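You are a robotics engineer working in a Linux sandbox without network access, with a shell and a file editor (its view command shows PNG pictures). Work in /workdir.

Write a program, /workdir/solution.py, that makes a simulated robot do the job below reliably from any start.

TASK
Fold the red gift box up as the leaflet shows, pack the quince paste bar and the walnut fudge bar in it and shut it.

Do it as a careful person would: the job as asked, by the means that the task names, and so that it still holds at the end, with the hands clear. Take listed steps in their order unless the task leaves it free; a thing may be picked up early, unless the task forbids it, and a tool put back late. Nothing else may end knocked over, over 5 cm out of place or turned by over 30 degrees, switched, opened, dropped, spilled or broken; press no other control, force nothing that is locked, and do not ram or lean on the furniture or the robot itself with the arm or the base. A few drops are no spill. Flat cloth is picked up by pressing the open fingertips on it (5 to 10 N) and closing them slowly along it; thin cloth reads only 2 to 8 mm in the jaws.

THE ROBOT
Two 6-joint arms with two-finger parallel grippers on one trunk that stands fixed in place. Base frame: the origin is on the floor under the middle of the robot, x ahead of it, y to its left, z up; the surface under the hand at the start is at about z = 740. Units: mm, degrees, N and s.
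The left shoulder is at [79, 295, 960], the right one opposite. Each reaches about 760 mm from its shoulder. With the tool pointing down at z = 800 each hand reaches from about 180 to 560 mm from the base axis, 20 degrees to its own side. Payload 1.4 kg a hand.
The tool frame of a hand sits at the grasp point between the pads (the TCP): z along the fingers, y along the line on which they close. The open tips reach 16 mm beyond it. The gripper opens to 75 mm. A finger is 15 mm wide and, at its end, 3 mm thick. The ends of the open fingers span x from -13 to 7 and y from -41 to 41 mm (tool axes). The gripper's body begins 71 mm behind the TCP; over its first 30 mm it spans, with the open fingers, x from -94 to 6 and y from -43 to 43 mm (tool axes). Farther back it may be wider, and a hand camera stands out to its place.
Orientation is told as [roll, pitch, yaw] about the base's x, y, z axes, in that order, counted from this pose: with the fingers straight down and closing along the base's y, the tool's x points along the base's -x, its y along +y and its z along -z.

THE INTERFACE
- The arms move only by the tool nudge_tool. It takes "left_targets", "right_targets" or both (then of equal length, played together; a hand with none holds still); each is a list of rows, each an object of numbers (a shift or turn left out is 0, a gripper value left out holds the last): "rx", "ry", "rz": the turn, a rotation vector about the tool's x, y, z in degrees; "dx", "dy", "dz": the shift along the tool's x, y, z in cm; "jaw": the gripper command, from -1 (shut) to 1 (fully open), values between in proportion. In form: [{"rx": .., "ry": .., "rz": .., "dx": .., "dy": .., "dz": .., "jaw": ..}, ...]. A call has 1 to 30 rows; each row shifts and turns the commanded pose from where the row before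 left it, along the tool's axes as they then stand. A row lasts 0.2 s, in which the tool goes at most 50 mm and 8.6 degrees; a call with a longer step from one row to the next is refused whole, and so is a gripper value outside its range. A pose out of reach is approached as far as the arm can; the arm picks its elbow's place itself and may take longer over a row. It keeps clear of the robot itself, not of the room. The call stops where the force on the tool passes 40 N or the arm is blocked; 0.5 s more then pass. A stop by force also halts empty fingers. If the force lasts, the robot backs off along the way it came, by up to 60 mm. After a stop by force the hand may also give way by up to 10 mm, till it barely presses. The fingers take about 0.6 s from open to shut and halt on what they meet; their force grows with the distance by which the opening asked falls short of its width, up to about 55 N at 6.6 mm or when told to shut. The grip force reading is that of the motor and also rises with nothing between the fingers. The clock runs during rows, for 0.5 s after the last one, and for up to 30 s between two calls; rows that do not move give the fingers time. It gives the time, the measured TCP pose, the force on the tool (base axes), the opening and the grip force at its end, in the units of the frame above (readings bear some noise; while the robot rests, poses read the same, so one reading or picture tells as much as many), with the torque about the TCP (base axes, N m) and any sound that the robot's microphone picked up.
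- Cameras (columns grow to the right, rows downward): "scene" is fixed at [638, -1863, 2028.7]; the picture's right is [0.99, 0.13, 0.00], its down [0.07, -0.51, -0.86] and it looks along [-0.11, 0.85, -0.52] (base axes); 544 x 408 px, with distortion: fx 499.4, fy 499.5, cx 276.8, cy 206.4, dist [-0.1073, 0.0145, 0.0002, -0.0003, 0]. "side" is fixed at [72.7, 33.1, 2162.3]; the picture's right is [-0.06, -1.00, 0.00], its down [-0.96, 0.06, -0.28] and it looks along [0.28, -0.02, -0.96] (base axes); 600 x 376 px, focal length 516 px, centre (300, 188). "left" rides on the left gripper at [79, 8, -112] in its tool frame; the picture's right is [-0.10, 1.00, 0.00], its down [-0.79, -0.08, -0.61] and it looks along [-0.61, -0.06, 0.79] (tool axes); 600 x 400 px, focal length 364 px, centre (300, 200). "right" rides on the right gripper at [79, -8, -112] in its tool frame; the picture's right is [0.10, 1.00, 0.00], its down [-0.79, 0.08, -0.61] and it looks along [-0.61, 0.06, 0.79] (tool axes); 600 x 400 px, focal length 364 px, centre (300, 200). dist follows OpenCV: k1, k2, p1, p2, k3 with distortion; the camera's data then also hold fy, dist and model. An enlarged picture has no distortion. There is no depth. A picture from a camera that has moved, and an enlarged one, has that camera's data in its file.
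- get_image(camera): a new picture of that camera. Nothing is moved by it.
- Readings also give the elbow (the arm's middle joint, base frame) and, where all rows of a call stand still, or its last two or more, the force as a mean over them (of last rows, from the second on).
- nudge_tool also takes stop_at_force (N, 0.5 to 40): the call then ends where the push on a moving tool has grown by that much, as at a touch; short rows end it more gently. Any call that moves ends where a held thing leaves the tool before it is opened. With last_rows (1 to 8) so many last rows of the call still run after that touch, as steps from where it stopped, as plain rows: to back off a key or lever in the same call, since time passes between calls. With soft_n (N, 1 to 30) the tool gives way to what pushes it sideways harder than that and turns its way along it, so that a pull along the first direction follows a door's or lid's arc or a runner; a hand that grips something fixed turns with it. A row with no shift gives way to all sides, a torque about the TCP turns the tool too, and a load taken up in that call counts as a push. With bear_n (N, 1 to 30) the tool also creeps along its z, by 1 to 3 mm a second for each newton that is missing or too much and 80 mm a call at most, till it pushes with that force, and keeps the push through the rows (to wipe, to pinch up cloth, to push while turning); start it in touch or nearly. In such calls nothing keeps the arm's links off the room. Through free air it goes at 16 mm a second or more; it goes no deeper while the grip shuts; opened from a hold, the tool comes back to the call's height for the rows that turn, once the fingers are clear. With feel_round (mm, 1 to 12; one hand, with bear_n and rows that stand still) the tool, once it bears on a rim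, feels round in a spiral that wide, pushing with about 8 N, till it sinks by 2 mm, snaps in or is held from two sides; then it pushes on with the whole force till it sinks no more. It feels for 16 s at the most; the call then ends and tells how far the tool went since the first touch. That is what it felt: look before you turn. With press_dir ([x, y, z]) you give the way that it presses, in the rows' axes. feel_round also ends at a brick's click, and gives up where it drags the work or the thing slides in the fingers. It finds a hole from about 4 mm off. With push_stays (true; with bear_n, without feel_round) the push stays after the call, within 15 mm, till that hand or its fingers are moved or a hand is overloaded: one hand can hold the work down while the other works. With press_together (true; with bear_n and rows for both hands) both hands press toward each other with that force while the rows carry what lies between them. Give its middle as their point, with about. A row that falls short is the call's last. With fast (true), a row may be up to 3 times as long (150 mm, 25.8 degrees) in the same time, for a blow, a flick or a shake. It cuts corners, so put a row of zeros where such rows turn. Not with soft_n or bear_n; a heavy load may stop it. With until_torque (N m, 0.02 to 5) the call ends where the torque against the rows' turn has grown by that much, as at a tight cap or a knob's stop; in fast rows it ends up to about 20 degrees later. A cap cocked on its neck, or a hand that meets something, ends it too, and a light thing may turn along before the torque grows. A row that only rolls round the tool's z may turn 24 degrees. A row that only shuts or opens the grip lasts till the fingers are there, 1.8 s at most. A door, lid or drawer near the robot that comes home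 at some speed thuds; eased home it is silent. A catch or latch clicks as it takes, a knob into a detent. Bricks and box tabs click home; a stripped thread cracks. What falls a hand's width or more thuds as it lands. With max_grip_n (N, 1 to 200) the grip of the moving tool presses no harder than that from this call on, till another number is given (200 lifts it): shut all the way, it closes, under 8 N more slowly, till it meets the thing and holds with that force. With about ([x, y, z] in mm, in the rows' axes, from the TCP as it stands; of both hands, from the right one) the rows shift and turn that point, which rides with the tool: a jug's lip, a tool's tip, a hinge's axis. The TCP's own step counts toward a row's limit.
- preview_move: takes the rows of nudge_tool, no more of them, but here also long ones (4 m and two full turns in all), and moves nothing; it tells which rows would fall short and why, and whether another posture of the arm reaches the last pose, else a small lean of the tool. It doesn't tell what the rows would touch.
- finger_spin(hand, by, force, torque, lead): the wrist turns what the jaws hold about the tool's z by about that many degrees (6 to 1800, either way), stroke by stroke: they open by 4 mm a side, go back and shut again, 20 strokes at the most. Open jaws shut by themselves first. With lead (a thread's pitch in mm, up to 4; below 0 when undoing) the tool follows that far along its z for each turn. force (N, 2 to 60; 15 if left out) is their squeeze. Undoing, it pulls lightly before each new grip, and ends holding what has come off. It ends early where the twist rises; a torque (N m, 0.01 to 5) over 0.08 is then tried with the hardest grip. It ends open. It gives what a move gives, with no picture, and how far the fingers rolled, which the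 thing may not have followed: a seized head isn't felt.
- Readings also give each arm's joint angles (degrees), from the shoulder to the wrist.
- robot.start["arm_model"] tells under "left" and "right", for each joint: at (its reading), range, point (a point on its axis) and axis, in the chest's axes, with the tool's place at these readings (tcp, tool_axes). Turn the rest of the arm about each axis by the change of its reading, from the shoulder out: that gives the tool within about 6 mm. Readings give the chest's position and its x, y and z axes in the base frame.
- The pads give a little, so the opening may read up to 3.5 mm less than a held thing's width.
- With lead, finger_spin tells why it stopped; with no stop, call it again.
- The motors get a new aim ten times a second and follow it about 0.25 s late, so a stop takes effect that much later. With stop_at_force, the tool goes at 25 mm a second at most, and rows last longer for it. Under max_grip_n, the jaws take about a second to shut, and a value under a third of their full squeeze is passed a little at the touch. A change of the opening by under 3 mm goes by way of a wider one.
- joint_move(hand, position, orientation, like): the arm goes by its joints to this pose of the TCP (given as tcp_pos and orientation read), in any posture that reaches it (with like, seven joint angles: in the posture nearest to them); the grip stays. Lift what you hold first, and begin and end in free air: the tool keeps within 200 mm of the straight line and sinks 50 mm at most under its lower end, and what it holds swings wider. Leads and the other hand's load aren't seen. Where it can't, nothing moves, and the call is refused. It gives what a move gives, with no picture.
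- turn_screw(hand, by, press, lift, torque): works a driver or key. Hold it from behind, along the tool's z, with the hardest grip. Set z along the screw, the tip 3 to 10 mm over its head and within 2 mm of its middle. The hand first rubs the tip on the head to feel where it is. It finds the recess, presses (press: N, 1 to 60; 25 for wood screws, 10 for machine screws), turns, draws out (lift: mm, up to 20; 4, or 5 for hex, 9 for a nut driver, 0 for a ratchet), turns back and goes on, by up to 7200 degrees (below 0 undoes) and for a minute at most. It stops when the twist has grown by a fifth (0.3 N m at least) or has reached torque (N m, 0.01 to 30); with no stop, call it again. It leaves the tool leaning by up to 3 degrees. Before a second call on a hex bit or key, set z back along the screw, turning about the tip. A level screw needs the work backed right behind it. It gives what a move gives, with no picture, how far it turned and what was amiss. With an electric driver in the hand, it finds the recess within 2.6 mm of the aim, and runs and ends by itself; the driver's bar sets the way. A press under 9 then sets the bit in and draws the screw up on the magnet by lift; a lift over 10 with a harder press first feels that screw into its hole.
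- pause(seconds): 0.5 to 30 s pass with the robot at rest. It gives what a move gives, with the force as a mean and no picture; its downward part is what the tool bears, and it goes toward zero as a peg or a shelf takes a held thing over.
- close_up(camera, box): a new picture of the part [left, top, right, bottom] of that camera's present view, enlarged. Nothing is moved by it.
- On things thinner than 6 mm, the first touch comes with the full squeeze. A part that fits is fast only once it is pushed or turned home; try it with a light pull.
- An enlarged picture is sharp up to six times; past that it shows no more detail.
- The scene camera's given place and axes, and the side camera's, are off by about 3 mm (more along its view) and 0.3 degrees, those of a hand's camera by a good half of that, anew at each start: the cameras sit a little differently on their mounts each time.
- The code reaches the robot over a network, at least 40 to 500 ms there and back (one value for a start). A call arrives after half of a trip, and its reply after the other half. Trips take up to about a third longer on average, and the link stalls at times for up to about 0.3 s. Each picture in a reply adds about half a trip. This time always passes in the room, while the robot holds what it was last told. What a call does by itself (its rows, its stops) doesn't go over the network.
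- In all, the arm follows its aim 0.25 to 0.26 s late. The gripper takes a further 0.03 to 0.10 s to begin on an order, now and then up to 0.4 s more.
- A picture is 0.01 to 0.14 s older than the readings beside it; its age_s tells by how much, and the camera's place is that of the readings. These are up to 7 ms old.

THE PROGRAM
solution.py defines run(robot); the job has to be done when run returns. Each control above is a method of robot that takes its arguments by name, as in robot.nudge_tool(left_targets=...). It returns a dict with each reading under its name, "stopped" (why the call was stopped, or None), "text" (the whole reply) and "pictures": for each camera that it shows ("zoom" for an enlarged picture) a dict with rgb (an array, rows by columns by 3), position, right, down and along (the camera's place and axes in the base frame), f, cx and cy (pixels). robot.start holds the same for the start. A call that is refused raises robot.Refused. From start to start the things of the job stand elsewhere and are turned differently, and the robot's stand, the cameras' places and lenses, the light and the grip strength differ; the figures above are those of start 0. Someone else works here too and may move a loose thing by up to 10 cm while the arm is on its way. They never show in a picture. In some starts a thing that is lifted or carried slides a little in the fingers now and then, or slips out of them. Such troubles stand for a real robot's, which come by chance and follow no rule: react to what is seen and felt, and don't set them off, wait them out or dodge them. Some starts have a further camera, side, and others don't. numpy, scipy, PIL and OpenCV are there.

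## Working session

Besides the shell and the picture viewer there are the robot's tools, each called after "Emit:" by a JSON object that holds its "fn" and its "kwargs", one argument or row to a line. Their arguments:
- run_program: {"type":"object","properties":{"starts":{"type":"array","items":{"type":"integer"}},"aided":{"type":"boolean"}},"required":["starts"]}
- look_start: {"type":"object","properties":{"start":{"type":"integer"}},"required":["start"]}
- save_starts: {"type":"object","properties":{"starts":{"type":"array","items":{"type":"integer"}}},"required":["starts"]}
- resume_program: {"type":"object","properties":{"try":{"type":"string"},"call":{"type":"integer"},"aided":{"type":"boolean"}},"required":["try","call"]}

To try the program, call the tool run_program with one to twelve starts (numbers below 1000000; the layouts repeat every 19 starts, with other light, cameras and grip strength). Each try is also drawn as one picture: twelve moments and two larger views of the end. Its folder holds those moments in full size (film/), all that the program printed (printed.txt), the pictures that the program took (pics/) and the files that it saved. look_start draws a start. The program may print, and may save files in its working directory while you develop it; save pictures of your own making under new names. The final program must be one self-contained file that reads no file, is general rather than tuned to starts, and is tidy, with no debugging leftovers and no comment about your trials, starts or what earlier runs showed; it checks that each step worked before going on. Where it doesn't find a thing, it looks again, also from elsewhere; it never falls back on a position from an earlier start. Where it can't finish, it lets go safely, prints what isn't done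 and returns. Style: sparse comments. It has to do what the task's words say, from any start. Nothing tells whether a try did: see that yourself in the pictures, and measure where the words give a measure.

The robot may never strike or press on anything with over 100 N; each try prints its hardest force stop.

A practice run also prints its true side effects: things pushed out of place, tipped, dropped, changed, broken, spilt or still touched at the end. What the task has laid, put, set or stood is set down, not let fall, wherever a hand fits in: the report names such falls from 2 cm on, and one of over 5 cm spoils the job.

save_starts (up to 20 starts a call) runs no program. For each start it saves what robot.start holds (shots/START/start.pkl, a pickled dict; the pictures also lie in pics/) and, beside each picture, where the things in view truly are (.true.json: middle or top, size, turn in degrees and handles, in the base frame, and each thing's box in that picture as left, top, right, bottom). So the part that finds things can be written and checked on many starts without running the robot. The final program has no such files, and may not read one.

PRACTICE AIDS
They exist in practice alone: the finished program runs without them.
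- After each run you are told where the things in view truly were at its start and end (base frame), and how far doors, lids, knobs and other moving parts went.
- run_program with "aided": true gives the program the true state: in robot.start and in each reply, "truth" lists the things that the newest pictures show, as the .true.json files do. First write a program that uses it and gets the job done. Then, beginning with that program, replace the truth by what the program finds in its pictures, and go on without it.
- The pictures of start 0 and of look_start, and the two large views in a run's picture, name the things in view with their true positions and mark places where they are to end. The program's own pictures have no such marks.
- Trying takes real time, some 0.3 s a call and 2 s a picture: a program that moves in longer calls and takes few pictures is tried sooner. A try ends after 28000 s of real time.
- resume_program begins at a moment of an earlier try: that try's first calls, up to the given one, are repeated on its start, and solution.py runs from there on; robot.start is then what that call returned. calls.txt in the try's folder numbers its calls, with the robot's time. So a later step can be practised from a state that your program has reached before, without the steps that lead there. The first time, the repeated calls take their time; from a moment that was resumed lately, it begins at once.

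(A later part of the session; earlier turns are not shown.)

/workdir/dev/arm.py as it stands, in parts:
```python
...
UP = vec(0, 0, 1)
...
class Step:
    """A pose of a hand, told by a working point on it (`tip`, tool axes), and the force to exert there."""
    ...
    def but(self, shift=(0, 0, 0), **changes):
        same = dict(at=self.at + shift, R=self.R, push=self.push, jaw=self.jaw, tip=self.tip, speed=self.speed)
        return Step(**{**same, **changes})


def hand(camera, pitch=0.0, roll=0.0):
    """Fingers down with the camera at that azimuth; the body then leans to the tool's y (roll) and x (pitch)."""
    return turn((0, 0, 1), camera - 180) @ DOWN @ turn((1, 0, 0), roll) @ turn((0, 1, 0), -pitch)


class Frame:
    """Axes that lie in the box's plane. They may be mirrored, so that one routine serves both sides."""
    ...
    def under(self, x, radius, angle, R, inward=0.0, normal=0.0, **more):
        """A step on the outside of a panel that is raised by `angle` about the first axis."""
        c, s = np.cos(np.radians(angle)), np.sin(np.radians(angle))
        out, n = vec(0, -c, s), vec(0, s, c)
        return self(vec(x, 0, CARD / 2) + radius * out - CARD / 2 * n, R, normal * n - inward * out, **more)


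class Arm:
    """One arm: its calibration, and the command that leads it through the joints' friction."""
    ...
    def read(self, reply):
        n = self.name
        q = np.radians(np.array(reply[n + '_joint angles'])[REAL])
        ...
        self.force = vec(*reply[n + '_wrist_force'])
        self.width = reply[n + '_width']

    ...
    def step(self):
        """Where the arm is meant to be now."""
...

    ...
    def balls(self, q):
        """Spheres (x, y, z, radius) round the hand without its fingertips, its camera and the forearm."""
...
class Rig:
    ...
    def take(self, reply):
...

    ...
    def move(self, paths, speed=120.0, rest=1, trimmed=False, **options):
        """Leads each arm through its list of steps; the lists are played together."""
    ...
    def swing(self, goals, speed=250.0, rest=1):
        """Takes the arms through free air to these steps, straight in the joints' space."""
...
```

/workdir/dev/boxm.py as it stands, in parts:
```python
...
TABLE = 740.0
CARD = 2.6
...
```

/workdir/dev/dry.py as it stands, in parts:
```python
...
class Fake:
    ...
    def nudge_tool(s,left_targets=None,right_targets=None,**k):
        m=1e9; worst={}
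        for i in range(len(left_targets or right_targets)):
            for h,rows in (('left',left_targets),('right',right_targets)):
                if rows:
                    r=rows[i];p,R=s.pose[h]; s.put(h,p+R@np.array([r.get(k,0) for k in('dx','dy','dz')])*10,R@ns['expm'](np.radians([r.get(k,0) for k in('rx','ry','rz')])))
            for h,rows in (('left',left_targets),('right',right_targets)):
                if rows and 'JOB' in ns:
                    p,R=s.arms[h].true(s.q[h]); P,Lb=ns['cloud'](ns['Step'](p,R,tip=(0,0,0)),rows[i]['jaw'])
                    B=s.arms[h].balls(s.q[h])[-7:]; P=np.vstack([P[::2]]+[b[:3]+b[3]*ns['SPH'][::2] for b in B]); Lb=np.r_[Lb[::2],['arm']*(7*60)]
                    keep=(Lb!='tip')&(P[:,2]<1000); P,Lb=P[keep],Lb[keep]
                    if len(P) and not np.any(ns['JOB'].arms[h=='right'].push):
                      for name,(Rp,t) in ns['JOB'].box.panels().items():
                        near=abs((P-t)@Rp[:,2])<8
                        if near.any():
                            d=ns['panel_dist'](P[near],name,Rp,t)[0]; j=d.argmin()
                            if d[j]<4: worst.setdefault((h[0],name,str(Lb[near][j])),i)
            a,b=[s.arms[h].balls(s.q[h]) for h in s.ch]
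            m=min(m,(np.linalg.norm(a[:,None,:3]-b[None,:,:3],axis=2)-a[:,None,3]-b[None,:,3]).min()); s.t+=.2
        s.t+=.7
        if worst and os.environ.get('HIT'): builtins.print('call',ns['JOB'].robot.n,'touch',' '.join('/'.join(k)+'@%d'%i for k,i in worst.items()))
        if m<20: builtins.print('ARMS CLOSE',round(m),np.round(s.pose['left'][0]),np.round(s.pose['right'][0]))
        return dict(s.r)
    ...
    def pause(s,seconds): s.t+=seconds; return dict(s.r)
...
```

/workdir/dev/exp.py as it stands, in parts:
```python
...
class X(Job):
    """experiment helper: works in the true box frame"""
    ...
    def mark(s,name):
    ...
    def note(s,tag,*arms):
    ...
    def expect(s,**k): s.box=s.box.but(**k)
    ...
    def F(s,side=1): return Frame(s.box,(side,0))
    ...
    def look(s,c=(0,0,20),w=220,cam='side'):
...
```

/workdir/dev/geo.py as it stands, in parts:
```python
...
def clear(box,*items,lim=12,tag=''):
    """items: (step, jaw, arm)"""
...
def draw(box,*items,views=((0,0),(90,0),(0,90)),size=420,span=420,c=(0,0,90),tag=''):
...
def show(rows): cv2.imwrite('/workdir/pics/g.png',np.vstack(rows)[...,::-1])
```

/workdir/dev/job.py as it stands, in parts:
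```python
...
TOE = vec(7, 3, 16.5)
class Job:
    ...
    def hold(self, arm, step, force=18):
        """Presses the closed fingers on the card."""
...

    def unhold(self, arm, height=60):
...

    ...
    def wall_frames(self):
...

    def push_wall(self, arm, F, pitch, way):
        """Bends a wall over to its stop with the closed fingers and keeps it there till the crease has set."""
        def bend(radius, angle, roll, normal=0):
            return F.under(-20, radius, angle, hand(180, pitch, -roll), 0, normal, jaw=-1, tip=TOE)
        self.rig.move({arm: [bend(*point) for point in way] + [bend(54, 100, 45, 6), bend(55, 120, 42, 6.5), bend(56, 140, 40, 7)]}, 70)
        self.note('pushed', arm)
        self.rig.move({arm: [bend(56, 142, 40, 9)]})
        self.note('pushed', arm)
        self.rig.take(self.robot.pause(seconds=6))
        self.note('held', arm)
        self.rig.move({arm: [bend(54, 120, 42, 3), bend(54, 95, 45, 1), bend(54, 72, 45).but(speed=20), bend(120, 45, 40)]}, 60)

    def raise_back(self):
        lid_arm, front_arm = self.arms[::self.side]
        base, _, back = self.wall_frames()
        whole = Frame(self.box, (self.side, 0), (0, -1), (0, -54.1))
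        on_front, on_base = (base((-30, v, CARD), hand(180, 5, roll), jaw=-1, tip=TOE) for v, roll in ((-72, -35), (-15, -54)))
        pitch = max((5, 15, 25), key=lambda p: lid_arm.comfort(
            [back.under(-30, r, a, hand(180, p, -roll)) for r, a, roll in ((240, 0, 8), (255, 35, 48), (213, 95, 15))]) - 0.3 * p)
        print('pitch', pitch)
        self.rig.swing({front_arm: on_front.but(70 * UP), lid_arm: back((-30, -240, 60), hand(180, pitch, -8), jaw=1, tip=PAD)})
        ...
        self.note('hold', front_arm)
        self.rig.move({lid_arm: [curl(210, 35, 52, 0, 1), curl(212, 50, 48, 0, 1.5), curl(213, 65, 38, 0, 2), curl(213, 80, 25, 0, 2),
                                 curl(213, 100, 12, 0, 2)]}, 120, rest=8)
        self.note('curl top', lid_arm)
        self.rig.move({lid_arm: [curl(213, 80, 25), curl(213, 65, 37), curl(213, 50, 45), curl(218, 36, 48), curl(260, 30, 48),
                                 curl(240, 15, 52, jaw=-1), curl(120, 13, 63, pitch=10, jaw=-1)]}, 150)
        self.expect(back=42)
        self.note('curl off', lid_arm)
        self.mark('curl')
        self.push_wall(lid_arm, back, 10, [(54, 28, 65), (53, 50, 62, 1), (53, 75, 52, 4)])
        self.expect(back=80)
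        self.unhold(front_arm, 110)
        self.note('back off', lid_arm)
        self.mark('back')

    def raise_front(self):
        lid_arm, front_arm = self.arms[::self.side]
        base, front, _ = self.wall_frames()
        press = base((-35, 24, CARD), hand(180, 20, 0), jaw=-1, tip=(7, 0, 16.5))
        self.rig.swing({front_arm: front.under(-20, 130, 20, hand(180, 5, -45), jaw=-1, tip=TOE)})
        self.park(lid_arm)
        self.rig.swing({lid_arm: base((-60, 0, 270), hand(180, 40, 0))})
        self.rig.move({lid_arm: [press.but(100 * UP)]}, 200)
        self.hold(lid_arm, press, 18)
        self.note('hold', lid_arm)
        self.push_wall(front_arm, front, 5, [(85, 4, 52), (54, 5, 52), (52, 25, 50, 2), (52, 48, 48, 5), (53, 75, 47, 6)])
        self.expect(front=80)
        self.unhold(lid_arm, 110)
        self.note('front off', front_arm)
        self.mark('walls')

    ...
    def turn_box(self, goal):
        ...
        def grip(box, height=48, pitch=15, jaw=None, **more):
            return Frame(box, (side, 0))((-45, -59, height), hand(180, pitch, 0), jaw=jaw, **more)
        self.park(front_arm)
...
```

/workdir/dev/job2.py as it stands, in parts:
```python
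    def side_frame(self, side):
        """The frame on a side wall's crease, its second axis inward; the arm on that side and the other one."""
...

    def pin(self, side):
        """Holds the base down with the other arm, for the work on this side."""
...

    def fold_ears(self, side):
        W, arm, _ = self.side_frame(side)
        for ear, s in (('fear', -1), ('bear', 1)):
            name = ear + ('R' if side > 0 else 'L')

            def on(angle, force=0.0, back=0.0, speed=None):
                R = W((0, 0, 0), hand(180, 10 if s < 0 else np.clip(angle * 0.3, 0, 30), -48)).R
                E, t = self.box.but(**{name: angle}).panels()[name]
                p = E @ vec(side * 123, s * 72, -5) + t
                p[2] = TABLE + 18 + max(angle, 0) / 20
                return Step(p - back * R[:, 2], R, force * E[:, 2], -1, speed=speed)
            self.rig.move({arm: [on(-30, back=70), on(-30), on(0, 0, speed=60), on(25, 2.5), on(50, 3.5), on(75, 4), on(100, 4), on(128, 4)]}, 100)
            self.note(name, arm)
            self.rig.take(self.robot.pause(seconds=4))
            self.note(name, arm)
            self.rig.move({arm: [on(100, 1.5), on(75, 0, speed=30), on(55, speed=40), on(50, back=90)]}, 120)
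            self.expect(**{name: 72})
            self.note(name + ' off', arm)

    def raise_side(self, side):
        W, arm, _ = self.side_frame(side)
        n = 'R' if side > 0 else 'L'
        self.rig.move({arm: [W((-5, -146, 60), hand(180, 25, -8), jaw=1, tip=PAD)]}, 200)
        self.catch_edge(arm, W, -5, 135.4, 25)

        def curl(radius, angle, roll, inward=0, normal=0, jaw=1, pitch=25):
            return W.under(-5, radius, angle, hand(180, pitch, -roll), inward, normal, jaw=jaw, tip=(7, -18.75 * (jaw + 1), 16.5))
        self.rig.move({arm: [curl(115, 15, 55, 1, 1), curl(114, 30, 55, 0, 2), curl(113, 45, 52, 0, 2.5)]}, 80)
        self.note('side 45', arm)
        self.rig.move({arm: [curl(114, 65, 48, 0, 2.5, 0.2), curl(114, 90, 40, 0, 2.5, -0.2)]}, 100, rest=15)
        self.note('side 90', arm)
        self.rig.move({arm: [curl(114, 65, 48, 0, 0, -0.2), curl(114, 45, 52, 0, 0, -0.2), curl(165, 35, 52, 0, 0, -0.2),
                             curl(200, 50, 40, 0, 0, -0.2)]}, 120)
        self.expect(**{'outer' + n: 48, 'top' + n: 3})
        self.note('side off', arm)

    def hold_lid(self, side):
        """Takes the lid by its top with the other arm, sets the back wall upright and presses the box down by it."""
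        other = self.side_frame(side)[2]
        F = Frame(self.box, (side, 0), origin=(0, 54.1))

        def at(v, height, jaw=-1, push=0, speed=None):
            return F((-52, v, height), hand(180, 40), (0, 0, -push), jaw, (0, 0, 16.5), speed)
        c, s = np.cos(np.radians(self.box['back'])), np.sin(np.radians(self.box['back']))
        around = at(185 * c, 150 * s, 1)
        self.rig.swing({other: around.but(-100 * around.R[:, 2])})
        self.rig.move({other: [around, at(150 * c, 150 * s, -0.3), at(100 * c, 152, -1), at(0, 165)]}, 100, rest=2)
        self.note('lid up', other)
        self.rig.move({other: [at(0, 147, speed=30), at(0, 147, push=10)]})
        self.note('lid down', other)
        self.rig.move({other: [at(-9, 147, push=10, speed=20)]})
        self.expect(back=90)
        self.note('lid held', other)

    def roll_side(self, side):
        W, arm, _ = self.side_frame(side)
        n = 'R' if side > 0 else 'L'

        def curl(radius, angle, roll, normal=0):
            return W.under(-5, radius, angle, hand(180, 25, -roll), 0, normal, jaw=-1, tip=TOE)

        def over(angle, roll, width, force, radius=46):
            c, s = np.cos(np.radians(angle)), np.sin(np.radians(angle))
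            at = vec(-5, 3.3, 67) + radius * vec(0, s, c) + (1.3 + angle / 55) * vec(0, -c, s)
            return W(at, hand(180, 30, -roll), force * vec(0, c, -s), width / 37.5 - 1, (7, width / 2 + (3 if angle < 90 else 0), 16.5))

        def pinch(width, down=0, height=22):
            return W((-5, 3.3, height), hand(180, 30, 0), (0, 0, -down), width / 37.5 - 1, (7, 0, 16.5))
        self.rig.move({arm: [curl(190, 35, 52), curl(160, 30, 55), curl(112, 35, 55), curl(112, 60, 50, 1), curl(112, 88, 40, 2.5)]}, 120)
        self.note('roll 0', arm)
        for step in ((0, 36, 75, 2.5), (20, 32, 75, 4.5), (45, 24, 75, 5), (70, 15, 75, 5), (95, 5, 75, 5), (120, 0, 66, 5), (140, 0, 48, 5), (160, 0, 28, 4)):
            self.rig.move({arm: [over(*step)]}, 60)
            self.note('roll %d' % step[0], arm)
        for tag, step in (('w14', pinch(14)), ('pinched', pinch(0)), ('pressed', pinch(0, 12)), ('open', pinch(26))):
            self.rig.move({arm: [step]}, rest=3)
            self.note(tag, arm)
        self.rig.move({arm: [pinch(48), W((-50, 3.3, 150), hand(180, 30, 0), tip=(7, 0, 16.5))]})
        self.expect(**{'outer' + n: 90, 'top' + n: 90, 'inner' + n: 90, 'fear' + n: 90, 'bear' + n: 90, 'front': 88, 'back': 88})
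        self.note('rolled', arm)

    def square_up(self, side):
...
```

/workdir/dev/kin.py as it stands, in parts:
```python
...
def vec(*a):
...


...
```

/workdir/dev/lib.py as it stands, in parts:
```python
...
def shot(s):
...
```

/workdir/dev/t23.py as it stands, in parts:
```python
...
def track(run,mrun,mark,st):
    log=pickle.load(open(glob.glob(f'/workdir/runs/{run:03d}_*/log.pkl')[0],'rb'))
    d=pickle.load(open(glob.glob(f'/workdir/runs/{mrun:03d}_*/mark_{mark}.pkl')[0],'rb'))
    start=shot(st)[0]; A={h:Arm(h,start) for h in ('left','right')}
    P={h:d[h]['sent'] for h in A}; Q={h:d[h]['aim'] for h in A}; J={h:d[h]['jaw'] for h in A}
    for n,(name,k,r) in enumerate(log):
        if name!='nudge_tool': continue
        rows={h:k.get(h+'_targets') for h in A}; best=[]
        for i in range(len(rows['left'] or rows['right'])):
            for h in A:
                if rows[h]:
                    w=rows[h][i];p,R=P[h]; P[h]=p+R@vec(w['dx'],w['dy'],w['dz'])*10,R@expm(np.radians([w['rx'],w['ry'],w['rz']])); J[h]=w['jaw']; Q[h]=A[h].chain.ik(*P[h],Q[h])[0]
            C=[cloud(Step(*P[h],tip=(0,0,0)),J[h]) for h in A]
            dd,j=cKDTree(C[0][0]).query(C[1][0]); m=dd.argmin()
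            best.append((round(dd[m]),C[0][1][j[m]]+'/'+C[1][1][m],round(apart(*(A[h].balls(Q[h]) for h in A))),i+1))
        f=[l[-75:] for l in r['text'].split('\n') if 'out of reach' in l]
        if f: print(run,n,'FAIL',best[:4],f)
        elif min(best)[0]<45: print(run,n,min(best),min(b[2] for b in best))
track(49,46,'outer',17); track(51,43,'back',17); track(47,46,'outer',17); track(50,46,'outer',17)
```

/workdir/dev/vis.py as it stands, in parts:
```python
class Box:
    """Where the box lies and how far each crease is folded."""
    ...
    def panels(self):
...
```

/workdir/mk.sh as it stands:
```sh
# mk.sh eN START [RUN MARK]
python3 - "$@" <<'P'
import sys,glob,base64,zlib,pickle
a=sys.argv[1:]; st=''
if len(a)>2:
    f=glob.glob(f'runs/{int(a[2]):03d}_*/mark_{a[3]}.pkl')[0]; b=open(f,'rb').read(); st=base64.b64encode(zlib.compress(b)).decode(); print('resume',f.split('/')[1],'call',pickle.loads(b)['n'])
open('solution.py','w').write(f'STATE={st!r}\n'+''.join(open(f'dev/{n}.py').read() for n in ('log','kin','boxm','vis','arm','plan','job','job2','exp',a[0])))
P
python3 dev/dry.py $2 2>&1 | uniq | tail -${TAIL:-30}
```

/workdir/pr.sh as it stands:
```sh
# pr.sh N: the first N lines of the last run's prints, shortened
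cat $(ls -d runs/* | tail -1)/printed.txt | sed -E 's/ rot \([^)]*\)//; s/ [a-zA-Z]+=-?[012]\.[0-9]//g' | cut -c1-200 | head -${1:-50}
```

```bash
cd /workdir; python3 - <<'P'
s=open('dev/t23.py').read()
s=s.replace("            best.append(","""            a,b=(A[h].balls(Q[h]) for h in A); D=np.linalg.norm(a[:,None,:3]-b[None,:,:3],axis=2)-a[:,None,3]-b[None,:,3]
            G={'body':slice(0,9),'wr':slice(9,12),'cam':slice(12,15),'j5':slice(15,17),'fore':slice(17,22)}
            info=sorted((round(D[G[u],G[v]].min()),u+'/'+v) for u in G for v in G)[:4]
            tcp=round(np.linalg.norm(P['left'][0]-P['right'][0]))
            if n>=len(log)-2 and i<3: print('    ',n,i+1,info,'tcp',tcp)
            best.append(""").replace("; track(47,46,'outer',17); track(50,46,'outer',17)","")
open('dev/t23c.py','w').write(s)
P
python3 dev/t23c.py; grep -h "meet the other" runs/013*/printed.txt runs/041*/printed.txt | cut -c1-250
```

```text
     11 1 [(61, 'j5/body'), (94, 'body/body'), (94, 'j5/wr'), (99, 'wr/body')] tcp 168
     11 2 [(44, 'j5/body'), (78, 'j5/wr'), (87, 'wr/body'), (93, 'body/body')] tcp 172
     11 3 [(44, 'j5/body'), (79, 'j5/wr'), (87, 'wr/body'), (88, 'body/body')] tcp 164
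     12 1 [(31, 'j5/body'), (65, 'j5/wr'), (76, 'wr/body'), (93, 'body/body')] tcp 175
     12 2 [(19, 'j5/body'), (51, 'j5/wr'), (66, 'wr/body'), (92, 'j5/j5')] tcp 180
     12 3 [(18, 'j5/body'), (51, 'j5/wr'), (65, 'wr/body'), (90, 'j5/j5')] tcp 173
49 12 FAIL [(45, 'fing/fing', 31, 1), (39, 'fing/tip', 19, 2), (33, 'fing/tip', 18, 3)] [' (row 2: the arm would meet the other arm; short by 5.0 mm and 5.0 degrees)']
51 6 (1, 'body/tip', 12, 20) 12
51 7 (3, 'body/tip', 6, 2) 6
51 8 (9, 'body/fing', 3, 2) 3
     9 1 [(14, 'j5/body'), (19, 'j5/j5'), (24, 'j5/wr'), (26, 'wr/body')] tcp 101
     9 2 [(9, 'j5/body'), (18, 'j5/j5'), (20, 'j5/wr'), (22, 'wr/body')] tcp 97
     9 3 [(9, 'j5/body'), (18, 'j5/j5'), (20, 'j5/wr'), (22, 'wr/body')] tcp 97
51 9 (9, 'body/fing', 9, 2) 9
     10 1 [(5, 'j5/j5'), (23, 'body/body'), (25, 'j5/body'), (27, 'wr/body')] tcp 97
     10 2 [(6, 'j5/j5'), (22, 'j5/body'), (23, 'body/body'), (25, 'wr/body')] tcp 94
     10 3 [(6, 'j5/j5'), (22, 'j5/body'), (23, 'body/body'), (25, 'wr/body')] tcp 94
51 10 FAIL [(11, 'body/body', 5, 1), (9, 'body/body', 6, 2), (9, 'body/body', 6, 3), (9, 'body/body', 6, 4)] ['(row 1: the arm would meet the other arm; short by 19.0 mm and 5.0 degrees)']
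<run_path>.Failed: right hand out of reach, approached as far as the arm can: row 9 (row 9: the arm would meet the other arm; short by 45.0 mm and 3.0 degrees)
<run_path>.Failed: right hand out of reach, approached as far as the arm can: row 19 (row 19: the arm would meet the other arm; short by 10.0 mm and 4.0 degrees)
```

```bash
cd /workdir
python3 - <<'P'
s=open('dev/job.py').read()
a=s.index("    def push_wall("); b=s.index("    def raise_back(")
new='''    def push_wall(self, arm, holder, F, pitch, way):
        """Bends a wall far over with the closed fingers and keeps it there till the crease has set."""
        def bend(radius, angle, roll, normal=0, inward=0):
            return F.under(-20, radius, angle, hand(180, pitch, -roll), inward, normal, jaw=-1, tip=TOE)
        self.rig.move({arm: [bend(*point) for point in way] + [bend(54, 100, 45, 6), bend(55, 120, 44, 6.5), bend(55, 138, 44, 7, 1)]}, 70)
        self.note('pushed', arm)
        held = holder.step()
        self.rig.move({arm: [bend(55, 153, 44, 18, 3)], holder: [held.but(push=-10 * UP)]}, 25)
        self.note('pushed', arm)
        self.rig.take(self.robot.pause(seconds=6))
        self.note('held', arm)
        self.rig.move({arm: [bend(55, 140, 44, 6, 1)], holder: [held]}, 40)
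        self.rig.move({arm: [bend(54, 120, 44, 3), bend(54, 100, 45, 1), bend(54, 76, 45).but(speed=20), bend(120, 45, 40)]}, 60)

'''
s=s[:a]+new+s[b:]
s=s.replace("self.push_wall(lid_arm, back, 10,","self.push_wall(lid_arm, front_arm, back, 10,").replace("self.push_wall(front_arm, front, 5,","self.push_wall(front_arm, lid_arm, front, 5,")
s=s.replace("hand(180, 20, 0), jaw=-1, tip=(7, 0, 16.5))\n        self.rig.swing({front_arm","hand(180, 28, 0), jaw=-1, tip=(7, 0, 16.5))\n        self.rig.swing({front_arm")
s=s.replace("""        self.mark('curl')
        self.push_wall(lid_arm, front_arm""","""        self.mark('curl')
        self.finish_back()

    def finish_back(self):
        lid_arm, front_arm = self.arms[::self.side]
        base, _, back = self.wall_frames()
        self.push_wall(lid_arm, front_arm""").replace("self.expect(back=80)","self.expect(back=87)").replace("self.expect(front=80)","self.expect(front=87)")
open('dev/job.py','w').write(s)
s=open('dev/dry.py').read()
s=s.replace("a,b=[s.arms[h].balls(s.q[h]) for h in s.ch]","a,b=[s.arms[h].balls(s.q[h]) for h in s.ch]; a[15:,3]+=12; b[15:,3]+=12; a[:15,3]-=4; b[:15,3]-=4")
s=s.replace("if m<20:","if m<14:")
open('dev/dry.py','w').write(s)
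P
cat dev/e16.py; cat > dev/e20.py <<'E'
def go(robot):
    x=X(robot)
    x.finish_back(); x.raise_front(); x.turn_box(Box(430,0,-90)); x.look(w=200)
E
HIT=1 sh mk.sh e20 17 43 curl
```

```text
def go(robot):
    x=X(robot); x.raise_back(); x.raise_front(); x.turn_box(Box(410,0,-90))
resume 043_start17 call 52
call 57 touch l/lid/body@4 l/tuck/arm@5 l/tuck/wrist@6 l/lid/fing@7 l/wingL/cam@8 l/tuck/body@9 l/tuck/fing@11
call 58 touch r/front/fing@0 r/base/fing@1
call 62 touch l/tuck/body@3 l/lid/body@4
call 69 touch l/base/fing@0 l/back/fing@0 l/lid/body@0 l/tuck/arm@0 l/bearL/body@0 l/wingL/wrist@0 l/outerL/fing@0 l/lid/fing@1 l/tuck/wrist@2 l/wingL/body@2 l/tuck/body@4
call 72 touch l/front/fing@1
call 73 touch l/front/fing@0
sim time 64.50000000000024
```

```bash
cd /workdir; python3 - <<'P'
s=open('dev/job.py').read()
s=s.replace("press = base((-35, 24, CARD), hand(180, 28, 0), jaw=-1, tip=(7, 0, 16.5))","press, upright = (base((-35, 25, CARD), hand(180, 28, roll), jaw=-1, tip=(7, 0, 16.5)) for roll in (-12, 3))")
s=s.replace("""        self.rig.move({lid_arm: [press.but(100 * UP)]}, 200)
        self.hold(lid_arm, press, 18)
""","""        self.rig.move({lid_arm: [press.but(-100 * press.R[:, 2])]}, 200)
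        self.hold(lid_arm, press, 18)
        self.rig.move({lid_arm: [lid_arm.step().but(R=upright.R)]})
""")
s=s.replace("""        self.expect(front=87)
        self.unhold(lid_arm, 110)""","""        self.expect(front=87)
        self.rig.move({lid_arm: [lid_arm.step().but(R=press.R)]})
        self.unhold(lid_arm, 110)""")
open('dev/job.py','w').write(s)
P
HIT=1 sh mk.sh e20 17 43 curl
```

```text
resume 043_start17 call 52
call 57 touch l/lid/body@4 l/tuck/arm@5 l/tuck/wrist@6 l/lid/fing@7 l/wingL/cam@8 l/tuck/body@9 l/tuck/fing@11
call 58 touch r/front/fing@0 r/base/fing@1
call 71 touch l/base/fing@0 l/back/body@0 l/bearL/body@0 l/outerL/fing@0
call 74 touch l/front/fing@2
call 75 touch l/front/fing@0
sim time 67.50000000000027
```

```bash
cd /workdir; sed -i 's/((-45, -59, height)/((-45, -57, height)/' dev/job.py; sh mk.sh e20 17 43 curl
```

```text
resume 043_start17 call 52
sim time 67.50000000000027
```

Emit:
{"fn": "resume_program", "kwargs": {
  "try": "043_start17",
  "call": 52,
  "aided": true
}}

```text
start 17: the program ran to its end; ended at 199 s after 25 calls; force stops 0; side effects: none; picture: runs/052_start17/film.png
truly, at the start (base frame, mm): red gift box middle [458.0, -45.0, 741.0], turned -49.0 degrees; quince paste bar middle [435.0, 341.0, 749.0], turned -130.0 degrees; red gift box inside top [461.0, -43.0, 743.0], turned -49.0 degrees; walnut fudge bar middle [392.0, -300.0, 749.0], turned -36.0 degrees; red gift box left inner wall middle [333.0, 101.0, 741.0], turned to 0.0 degrees (shut 90.0, open 0.0); red gift box left wall top middle [356.0, 74.0, 741.0], turned to 0.0 degrees (shut 90.0, open 0.0); red gift box left front ear middle [322.0, -18.0, 741.0], turned to -0.0 degrees (shut 90.0, open 0.0);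 red gift box left outer wall middle [379.0, 47.0, 741.0], turned to -0.0 degrees (shut 90.0, open 0.0); red gift box left back ear middle [452.0, 93.0, 741.0], turned to 0.0 degrees (shut 90.0, open 0.0); red gift box front wall middle [392.0, -101.0, 741.0], turned to 0.0 degrees (shut 90.0, open 0.0); red gift box left lid wing middle [522.0, 143.0, 741.0], turned to 0.0 degrees (shut 90.0, open 0.0); red gift box back wall middle [524.0, 11.0, 741.0], turned to -0.0 degrees (shut 90.0, open 0.0); red gift box right front ear middle [464.0, -183.0, 741.0], turned to -0.0 degrees (shut 90.0, open 0.0); red gift box lid middle [588.0, 66.0, 741.0], turned to -0.0 degrees (shut 90.0, open 0.0); red gift box right outer wall middle [536.0, -137.0, 741.0], turned to -0.0 degrees (shut 90.0, open 0.0)
truly, at the end (base frame, mm): red gift box middle [422.0, -4.0, 741.0], turned -91.0 degrees; quince paste bar middle [435.0, 341.0, 749.0], turned -130.0 degrees; red gift box inside top [426.0, -4.0, 743.0], turned -91.0 degrees; walnut fudge bar middle [392.0, -300.0, 749.0], turned -36.0 degrees; red gift box front wall middle [366.0, -3.0, 774.0], turned to 87.2 degrees (shut 90.0, open 0.0); red gift box left front ear middle [353.0, 100.0, 772.0], turned to -42.2 degrees (shut 90.0, open 0.0); red gift box left lid wing middle [518.0, 95.0, 852.0], turned to -0.0 degrees (shut 90.0, open 0.0); red gift box lid middle [515.0, -6.0, 852.0], turned to -7.4 degrees (shut 90.0, open 0.0); red gift box left outer wall middle [425.0, 117.0, 742.0], turned to 0.1 degrees (shut 90.0, open 0.0); red gift box back wall middle [485.0, -5.0, 773.0], turned to 73.6 degrees (shut 90.0, open 0.0); red gift box left back ear middle [494.0, 102.0, 769.0], turned to -17.2 degrees (shut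 90.0, open 0.0); red gift box left wall top middle [426.0, 153.0, 742.0], turned to -0.0 degrees (shut 90.0, open 0.0); red gift box tuck flap middle [549.0, -7.0, 926.0], turned to -1.3 degrees (shut 90.0, open 0.0); red gift box right front ear middle [348.0, -105.0, 772.0], turned to -42.3 degrees (shut 90.0, open 0.0); red gift box left inner wall middle [427.0, 188.0, 742.0], turned to -0.0 degrees (shut 90.0, open 0.0); red gift box right lid wing middle [513.0, -107.0, 852.0], turned to 0.0 degrees (shut 90.0, open 0.0)
truly, parts that move: red gift box left inner wall turns from 90 (shut) to 0 (open) degrees: 0 at the start, 0 to 0 on the way, -0 at the end; red gift box left wall top turns from 90 (shut) to 0 (open) degrees: 0 at the start, 0 to 0 on the way, -0 at the end; red gift box left front ear turns from 90 (shut) to 0 (open) degrees: -0 at the start, -76.4 to 0.1 on the way, -42.2 at the end; red gift box left outer wall turns from 90 (shut) to 0 (open) degrees: -0 at the start, -0 to 3.8 on the way, 0.1 at the end; red gift box left back ear turns from 90 (shut) to 0 (open) degrees: 0 at the start, -39.4 to 0 on the way, -17.2 at the end; red gift box front wall turns from 90 (shut) to 0 (open) degrees: 0 at the start, 0 to 160.6 on the way, 87.2 at the end; red gift box left lid wing turns from 90 (shut) to 0 (open) degrees: 0 at the start, 0 to 0 on the way, -0 at the end; red gift box back wall turns from 90 (shut) to 0 (open) degrees: -0 at the start, -0.4 to 150.1 on the way, 73.6 at the end
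pushed l 53 tip (-22 18 35) err (3 -3 4) rot (-1 -1 0) F (0 5 7) w0.1 | bearL=-1.6 front=13 back=135 lid=-4 bearR=-1.6 box 440,-35,741 -20 0
pushed l 54 tip (-23 14 26) err (4 -7 1) rot (0 -2 -1) F (-2 8 23) w0.1 | bearL=-18 front=13 back=144 lid=-14 bearR=-18 box 440,-35,741 -20 0
held l 55 tip (-23 12 23) err (4 -5 5) rot (0 -1 -1) F (0 6 20) w0.1 | bearL=-39 front=13 back=150 lid=-22 tuck=-5 bearR=-39 box 440,-35,741 -20 0
back off l 58 tip (-25 141 80) err (5 0 5) rot (0 -1 0) F (0 0 -2) w0.1 | bearL=-17 front=13 back=86 lid=-7 tuck=-1.3 bearR=-17 box 440,-35,741 -20 0
MARK back 58
hold l 64 tip (-37 24 -1) err (2 2 1) rot (1 1 1) F (-2 1 18) w0.1 | bearL=-17 front=13 back=76 lid=-7 bearR=-17 box 440,-35,741 -20 0
pushed r 65 tip (-21 -17 33) err (2 4 6) rot (1 0 0) F (-3 -7 8) w0.0 | fearL=-5 bearL=-17 front=138 back=75 fearR=-5 lid=-7 bearR=-17 box 440,-35,741 -20 0
pushed r 66 tip (-23 -11 22) err (4 7 5) rot (0 -1 0) F (-4 -13 22) w0.0 | fearL=-34 bearL=-17 front=150 back=75 fearR=-34 lid=-7 bearR=-17 box 440,-35,741 -20 0
held r 67 tip (-24 -8 15) err (4 3 12) rot (1 0 0) F (-3 -9 17) w0.0 | fearL=-76 bearL=-17 front=161 back=75 fearR=-76 lid=-7 bearR=-17 box 441,-35,741 -20 0
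front off r 71 tip (-26 -141 83) err (6 2 2) rot (1 -1 0) F (2 1 -2) w0.0 | fearL=-42 bearL=-17 front=94 back=75 fearR=-42 lid=-7 tuck=-1.3 box 441,-35,741 -20 0
MARK walls 71
around l 73 tip (-47 -60 46) err (2 3 2) rot (1 0 0) F (0 1 1) w56.5 | fearL=-42 bearL=-17 front=94 back=75 fearR=-42 lid=-7 bearR=-17 box 441,-35,741 -20 0
gripped l 74 tip (-46 -56 46) err (2 3 2) rot (1 0 0) F (0 -1 4) w2.7 | fearL=-42 bearL=-17 front=90 back=75 fearR=-42 lid=-7 bearR=-17 box 439,-38,741 -20 0
turned l 75 tip (-46 -55 46) err (-2 5 2) rot (1 0 1) F (3 2 4) w2.7 | fearL=-42 bearL=-17 front=90 back=74 fearR=-42 lid=-7 bearR=-17 box 422,-4,742 -91 0
let go l 76 tip (-47 -56 131) err (-1 6 -1) rot (1 0 1) F (1 -1 -2) w48.5 | fearL=-42 bearL=-17 front=87 back=74 fearR=-42 lid=-7 tuck=-1.3 box 422,-4,741 -91 0
MARK A 76
   look fearL=-42 bearL=-17 front=87 back=74 fearR=-42 lid=-7 tuck=-1.3 box 422,-4,741 -91 0
real time 137.5 calls 77
```

```bash
cd /workdir; sh pr.sh 8
```

```text
pushed l 53 tip (-22 18 35) err (3 -3 4) F (0 5 7) w0.1 | front=13 back=135 lid=-4 box 440,-35,741 -20 0
pushed l 54 tip (-23 14 26) err (4 -7 1) F (-2 8 23) w0.1 | bearL=-18 front=13 back=144 lid=-14 bearR=-18 box 440,-35,741 -20 0
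held l 55 tip (-23 12 23) err (4 -5 5) F (0 6 20) w0.1 | bearL=-39 front=13 back=150 lid=-22 tuck=-5 bearR=-39 box 440,-35,741 -20 0
back off l 58 tip (-25 141 80) err (5 0 5) F (0 0 -2) w0.1 | bearL=-17 front=13 back=86 lid=-7 bearR=-17 box 440,-35,741 -20 0
MARK back 58
hold l 64 tip (-37 24 -1) err (2 2 1) F (-2 1 18) w0.1 | bearL=-17 front=13 back=76 lid=-7 bearR=-17 box 440,-35,741 -20 0
pushed r 65 tip (-21 -17 33) err (2 4 6) F (-3 -7 8) w0.0 | fearL=-5 bearL=-17 front=138 back=75 fearR=-5 lid=-7 bearR=-17 box 440,-35,741 -20 0
pushed r 66 tip (-23 -11 22) err (4 7 5) F (-4 -13 22) w0.0 | fearL=-34 bearL=-17 front=150 back=75 fearR=-34 lid=-7 bearR=-17 box 440,-35,741 -20 0
```

```bash
cd /workdir/dev; cat > t24.py <<'E'
from lib import *
st,_=shot(17); L=Arm('left',st)
side=-1
box=Box(425,0,-90,front=88,back=84,fearL=-25,bearL=-17,fearR=-25,bearR=-17)
W=Frame(box,(0,1),(-side,0),(side*88.3,0))
rows=[]
for name,s,cfgs in (('fearL',-1,((10,48),(0,48),(0,58))),('bearL',1,((30,48),(42,48),(42,58),(48,40)))):
  for pitch,roll in cfgs:
    for a in (-50,-25,0,50,100,130,152):
        b=box.but(**{name:max(a,box[name])})
        if s>0: b=b.but(fearL=89)
        p_=pitch if s<0 else np.clip(a*0.4,0,pitch)
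        if s<0 and a<60: p_=20
        R=W((0,0,0),hand(180,p_,-roll)).R
        E,t=box.but(**{name:a}).panels()[name]
        p=E@vec(side*123,s*72,-5)+t; p[2]=TABLE+18+max(a,0)/20
        stp=Step(p,R,jaw=-1)
        clear(b,(stp,-1,L),lim=8,tag=f'{name} {p_:.0f} {roll} a={a}')
        if a==152 and (pitch,roll) in ((0,48),(42,48)): rows.append(draw(b,(stp,-1,L),span=300,c=(-80,0,60)))
show(rows)
E
python3 t24.py
```

```text
fearL 20 48 a=-50 | 0:fearL/fing 0(deep 9)
fearL 20 48 a=-25 | 0:fearL/tip 0(deep 15)
fearL 20 48 a=0 | 0:fearL/tip 0(deep 8)
fearL 20 48 a=50 | 0:fearL/tip 0
fearL 10 48 a=100 | 0:fearL/tip 1, 0:wingL/fing 3
fearL 10 48 a=130 | 0:fearL/tip 0(deep 0), 0:wingL/fing 7
fearL 10 48 a=152 | 0:front/fing 8, 0:fearL/tip 0(deep 1)
fearL 20 48 a=-50 | 0:fearL/fing 0(deep 9)
fearL 20 48 a=-25 | 0:fearL/tip 0(deep 15)
fearL 20 48 a=0 | 0:fearL/tip 0(deep 8)
fearL 20 48 a=50 | 0:fearL/tip 0
fearL 0 48 a=100 | 0:fearL/tip 1, 0:wingL/fing 0(deep 12)
fearL 0 48 a=130 | 0:fearL/tip 0, 0:bearL/fing 6, 0:wingL/fing 0(deep 8)
fearL 0 48 a=152 | 0:fearL/tip 0(deep 1), 0:wingL/fing 0
fearL 20 58 a=-50 | 0:fearL/fing 0(deep 10)
fearL 20 58 a=-25 | 0:fearL/tip 0(deep 14)
fearL 20 58 a=0 | 0:fearL/tip 0(deep 5)
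fearL 20 58 a=50 | 0:fearL/tip 1
fearL 0 58 a=100 | 0:fearL/tip 2, 0:wingL/body 6
fearL 0 58 a=130 | 0:fearL/tip 0, 0:bearL/fing 4, 0:wingL/fing 0(deep 8)
fearL 0 58 a=152 | 0:fearL/tip 0(deep 1), 0:wingL/fing 0
bearL 0 48 a=-50 | 0:bearL/fing 7
bearL 0 48 a=-25 | 0:bearL/tip 0(deep 3)
bearL 0 48 a=0 | 0:bearL/tip 0(deep 3)
bearL 20 48 a=50 | 0:bearL/tip 0(deep 1)
bearL 30 48 a=100 | 0:fearL/fing 6, 0:bearL/tip 1
bearL 30 48 a=130 | 0:fearL/fing 2, 0:bearL/tip 2, 0:wingL/fing 0(deep 0)
bearL 30 48 a=152 | 0:fearL/fing 6, 0:bearL/tip 0, 0:wingL/fing 0(deep 11)
bearL 0 48 a=-50 | 0:bearL/fing 7
bearL 0 48 a=-25 | 0:bearL/tip 0(deep 3)
bearL 0 48 a=0 | 0:bearL/tip 0(deep 3)
bearL 20 48 a=50 | 0:bearL/tip 0(deep 1)
bearL 40 48 a=100 | 0:fearL/fing 2, 0:bearL/tip 0
bearL 42 48 a=130 | 0:fearL/fing 0(deep 15), 0:bearL/tip 3
bearL 42 48 a=152 | 0:fearL/fing 0(deep 9), 0:bearL/tip 2
bearL 0 58 a=-50 | 0:bearL/fing 7
bearL 0 58 a=-25 | 0:bearL/tip 0(deep 2)
bearL 0 58 a=0 | 0:bearL/tip 0(deep 2)
bearL 20 58 a=50 | 0:bearL/tip 0(deep 1)
bearL 40 58 a=100 | 0:fearL/fing 4, 0:bearL/tip 0
bearL 42 58 a=130 | 0:fearL/fing 0(deep 10), 0:bearL/tip 3
bearL 42 58 a=152 | 0:fearL/fing 0(deep 8), 0:bearL/tip 2
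bearL 0 40 a=-50 | 0:bearL/fing 7
bearL 0 40 a=-25 | 0:bearL/tip 0(deep 3), 0:wingL/body 8
bearL 0 40 a=0 | 0:bearL/tip 0(deep 4)
bearL 20 40 a=50 | 0:bearL/tip 0(deep 1)
bearL 40 40 a=100 | 0:fearL/fing 0, 0:bearL/tip 0
bearL 48 40 a=130 | 0:fearL/fing 0(deep 20), 0:bearL/tip 3
bearL 48 40 a=152 | 0:fearL/fing 0(deep 20), 0:bearL/tip 2
```

View /workdir/pics/g.png

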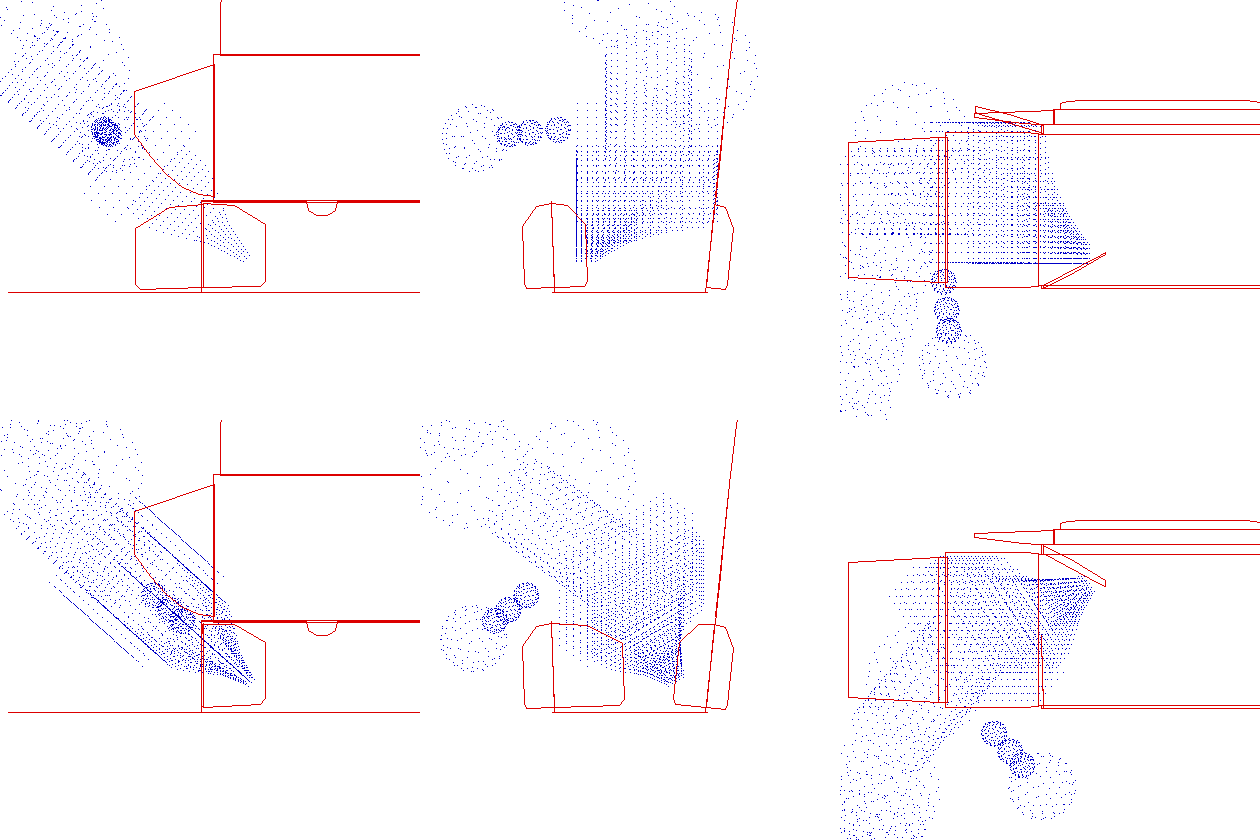

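```bash
cd /workdir; python3 - <<'P'
s=open('dev/job2.py').read()
a=s.index("    def fold_ears("); b=s.index("    def raise_side(")
new='''    def fold_ears(self, side):
        W, arm, _ = self.side_frame(side)
        for ear, s in (('bear', 1), ('fear', -1)):
            name = ear + ('R' if side > 0 else 'L')

            def on(angle, force=0.0, speed=None):
                pitch = np.clip(angle * 0.35, 0, 42) if s > 0 else np.clip(25 - angle * 0.2, 11, 25)
                E, t = self.box.but(**{name: angle}).panels()[name]
                p = E @ vec(side * 123, s * 72, -5) + t
                p[2] = TABLE + 18 + max(angle, 0) / 25
                return Step(p, W((0, 0, 0), hand(180, pitch, -48)).R, force * E[:, 2], -1, speed=speed)

            def back(step, by):
                return step.but(-by * step.R[:, 2])
            first = on(min(self.box[name], 0))
            first = first.but(W.R @ vec(s * (25 if s > 0 else 45), 0, 0))
            self.rig.move({arm: [back(first, 80), first, on(0, 1.5, 60), on(25, 2.5), on(50, 3.5), on(75, 4), on(100, 4), on(125, 4), on(143, 4)]}, 100)
            self.note(name, arm)
            self.rig.take(self.robot.pause(seconds=5))
            self.note(name, arm)
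            self.rig.move({arm: [on(115, 1.5), on(88, 0, 30), on(68, 0, 40), back(on(60), 90)]}, 120)
            self.expect(**{name: 88})
            self.note(name + ' off', arm)

'''
s=s[:a]+new+s[b:]
a=s.index("    def hold_lid("); b=s.index("    def roll_side(")
s=s[:a]+s[b:]
open('dev/job2.py','w').write(s)
P
cat > dev/e21.py <<'E'
def go(robot):
    x=X(robot)
    x.pin(-1); x.look((-130,0,30),w=95); x.fold_ears(-1); x.mark('earsL'); x.square_up(-1); x.mark('square'); x.raise_side(-1); x.mark('outer'); x.roll_side(-1); x.mark('rollL'); x.look(w=200)
E
HIT=1 sh mk.sh e21 17 52 A
```

```text
resume 052_start17 call 76
Traceback (most recent call last):
  File "/workdir/dev/dry.py", line 51, in <module>
    ns["DRY"]=True; f=Fake(); os.chdir('/tmp'); ns['run'](f); print('sim time',f.t)
                                                ~~~~~~~~~^^^
  File "<string>", line 954, in run
  File "<string>", line 1028, in go
  File "<string>", line 872, in fold_ears
  File "<string>", line 532, in move
  File "<string>", line 459, in check
Failed: the left hand cannot reach [261. 162. 807.] miss 0 q [ -0.   9. 159. -20.  46.  20.] low 94
```

```bash
cd /workdir; python3 - <<'P'
s=open('dev/job2.py').read()
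s=s.replace("return step.but(-by * step.R[:, 2])","return step.but(W.R @ vec(0, -0.75, 0.65) * by)").replace("np.clip(25 - angle * 0.2, 11, 25)","14").replace("(25 if s > 0 else 45)","(25 if s > 0 else 38)")
open('dev/job2.py','w').write(s)
P
HIT=1 sh mk.sh e21 17 52 A
```

```text
resume 052_start17 call 76
call 87 touch l/wingL/fing@9
call 88 touch l/wingL/fing@3 l/front/fing@24 l/fearL/fing@25
call 89 touch l/front/fing@0
call 107 touch l/fearL/fing@0
call 108 touch l/fearL/fing@0
call 110 touch l/fearL/fing@0 l/outerL/fing@0 l/front/fing@1
call 111 touch l/outerL/fing@0
sim time 97.00000000000067
```

Emit:
{"fn": "resume_program", "kwargs": {
  "try": "052_start17",
  "call": 76,
  "aided": true
}}

```text
start 17: the program crashed; ended at 285 s after 30 calls; force stops 1, the hardest at 40 N; side effects: gift box is still touched; gift box left inner is still touched; picture: runs/053_start17/film.png
truly, at the start (base frame, mm): red gift box middle [458.0, -45.0, 741.0], turned -49.0 degrees; quince paste bar middle [435.0, 341.0, 749.0], turned -130.0 degrees; red gift box inside top [461.0, -43.0, 743.0], turned -49.0 degrees; walnut fudge bar middle [392.0, -300.0, 749.0], turned -36.0 degrees; red gift box left inner wall middle [333.0, 101.0, 741.0], turned to 0.0 degrees (shut 90.0, open 0.0); red gift box left wall top middle [356.0, 74.0, 741.0], turned to 0.0 degrees (shut 90.0, open 0.0); red gift box left front ear middle [322.0, -18.0, 741.0], turned to -0.0 degrees (shut 90.0, open 0.0); red gift box left outer wall middle [379.0, 47.0, 741.0], turned to -0.0 degrees (shut 90.0, open 0.0); red gift box left back ear middle [452.0, 93.0, 741.0], turned to 0.0 degrees (shut 90.0, open 0.0); red gift box front wall middle [392.0, -101.0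, 741.0], turned to 0.0 degrees (shut 90.0, open 0.0); red gift box left lid wing middle [522.0, 143.0, 741.0], turned to 0.0 degrees (shut 90.0, open 0.0); red gift box back wall middle [524.0, 11.0, 741.0], turned to -0.0 degrees (shut 90.0, open 0.0); red gift box right front ear middle [464.0, -183.0, 741.0], turned to -0.0 degrees (shut 90.0, open 0.0); red gift box lid middle [588.0, 66.0, 741.0], turned to -0.0 degrees (shut 90.0, open 0.0); red gift box right outer wall middle [536.0, -137.0, 741.0], turned to -0.0 degrees (shut 90.0, open 0.0)
truly, at the end (base frame, mm): red gift box middle [425.0, -2.0, 741.0], turned -92.0 degrees; quince paste bar middle [435.0, 341.0, 749.0], turned -130.0 degrees; red gift box inside top [429.0, -3.0, 743.0], turned -92.0 degrees; walnut fudge bar middle [392.0, -300.0, 749.0], turned -36.0 degrees; red gift box left wall top middle [427.0, 83.0, 808.0], turned to 68.8 degrees (shut 90.0, open 0.0); red gift box left inner wall middle [426.0, 48.0, 808.0], turned to 22.6 degrees (shut 90.0, open 0.0); red gift box left outer wall middle [427.0, 86.0, 774.0], turned to 90.0 degrees (shut 90.0, open 0.0); red gift box left front ear middle [398.0, 80.0, 772.0], turned to 98.5 degrees (shut 90.0, open 0.0); red gift box front wall middle [372.0, -1.0, 774.0], turned to 92.2 degrees (shut 90.0, open 0.0); red gift box left back ear middle [462.0, 81.0, 776.0], turned to 89.9 degrees (shut 90.0, open 0.0); red gift box back wall middle [483.0, -4.0, 774.0], turned to 81.7 degrees (shut 90.0, open 0.0); red gift box right outer wall middle [421.0, -123.0, 741.0], turned to 0.0 degrees (shut 90.0, open 0.0); red gift box right front ear middle [353.0, -103.0, 773.0], turned to -42.1 degrees (shut 90.0, open 0.0); red gift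 box left lid wing middle [503.0, 96.0, 857.0], turned to 1.4 degrees (shut 90.0, open 0.0); red gift box right back ear middle [486.0, -112.0, 771.0], turned to -16.2 degrees (shut 90.0, open 0.0); red gift box lid middle [501.0, -5.0, 857.0], turned to -5.8 degrees (shut 90.0, open 0.0)
truly, parts that move: red gift box left inner wall turns from 90 (shut) to 0 (open) degrees: 0 at the start, -0.1 to 24.9 on the way, 22.6 at the end; red gift box left wall top turns from 90 (shut) to 0 (open) degrees: 0 at the start, -0.2 to 68.8 on the way, 68.8 at the end; red gift box left front ear turns from 90 (shut) to 0 (open) degrees: -0 at the start, -76.4 to 167.9 on the way, 98.5 at the end; red gift box left outer wall turns from 90 (shut) to 0 (open) degrees: -0 at the start, -0 to 90.6 on the way, 90 at the end; red gift box left back ear turns from 90 (shut) to 0 (open) degrees: 0 at the start, -38.2 to 140.4 on the way, 89.9 at the end; red gift box front wall turns from 90 (shut) to 0 (open) degrees: 0 at the start, 0 to 160.6 on the way, 92.2 at the end; red gift box left lid wing turns from 90 (shut) to 0 (open) degrees: 0 at the start, 0 to 9.1 on the way, 1.4 at the end; red gift box back wall turns from 90 (shut) to 0 (open) degrees: -0 at the start, -0 to 149.8 on the way, 81.7 at the end
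rL=90 bearL=90 front=92 wingL=1.4 back=82 fearR=-42 bearR=-16 box 423,-2,741 -91 0
roll 20 l 100 tip (-65 -11 109) err (-3 5 1) rot (1 0 0) F (-3 -1 -2) w74.9 | innerL=12 topL=14 fearL=98 outerL=91 bearL=92 front=92 wingL=1.4 back=82 fearR=-42 bearR=-16 box 423,-2,741 -91 0
roll 45 l 101 tip (-48 -11 95) err (-4 5 6) rot (1 0 0) F (-3 -3 1) w75.0 | innerL=14 topL=40 fearL=98 outerL=91 bearL=92 front=92 wingL=1.4 back=82 fearR=-42 bearR=-16 box 423,-2,741 -91 0
roll 70 l 102 tip (-40 -11 77) err (-1 5 8) rot (1 -1 0) F (-2 -3 3) w75.1 | innerL=14 topL=64 fearL=98 outerL=90 bearL=91 front=92 wingL=1.4 back=82 fearR=-42 bearR=-16 box 423,-2,741 -91 0
roll 95 l 103 tip (-42 -11 66) err (5 5 0) rot (1 -1 0) F (-4 -6 9) w74.8 | innerL=25 topL=67 fearL=98 outerL=90 bearL=90 front=92 wingL=1.4 back=82 fearR=-42 bearR=-16 box 423,-2,741 -91 0
roll 120 l 104 tip (-45 -9 65) err (4 3 -18) rot (0 -1 1) F (-6 -11 18) w65.6 | innerL=24 topL=68 fearL=98 outerL=90 bearL=90 front=93 wingL=1.4 back=82 fearR=-42 lid=-6 bearR=-16 box 423,-2,741 -91 0
roll 140 l 105 tip (-47 -9 63) err (-3 3 -29) rot (-1 0 2) F (-2 -11 28) w48.2 | innerL=24 topL=68 fearL=98 outerL=90 bearL=90 front=93 wingL=1.4 back=82 fearR=-42 lid=-6 bearR=-16 box 423,-2,741 -91 0
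real time 150.0 calls 106
Traceback (most recent call last):
  File "solution.py", line 954, in run
    try: go(robot)
         ~~^^^^^^^
  File "solution.py", line 1028, in go
    x.pin(-1); x.look((-130,0,30),w=95); x.fold_ears(-1); x.mark('earsL'); x.square_up(-1); x.mark('square'); x.raise_side(-1); x.mark('outer'); x.roll_side(-1); x.mark('rollL'); x.look(w=200)
                                                                                                                                                 ~~~~~~~~~~~^^^^
  File "solution.py", line 914, in roll_side
    self.rig.move({arm: [over(*step)]}, 60)
    ~~~~~~~~~~~~~^^^^^^^^^^^^^^^^^^^^^^^^^^
  File "solution.py", line 540, in move
    return self.play(rows, **options)
           ~~~~~~~~~^^^^^^^^^^^^^^^^^
  File "solution.py", line 509, in play
    raise Failed(reply['stopped'])
<run_path>.Failed: stopped in row 2 (left hand): the force on the tool passed its limit at 40 N (the readings are from after the stop); the commanded pose is now the measured one
```

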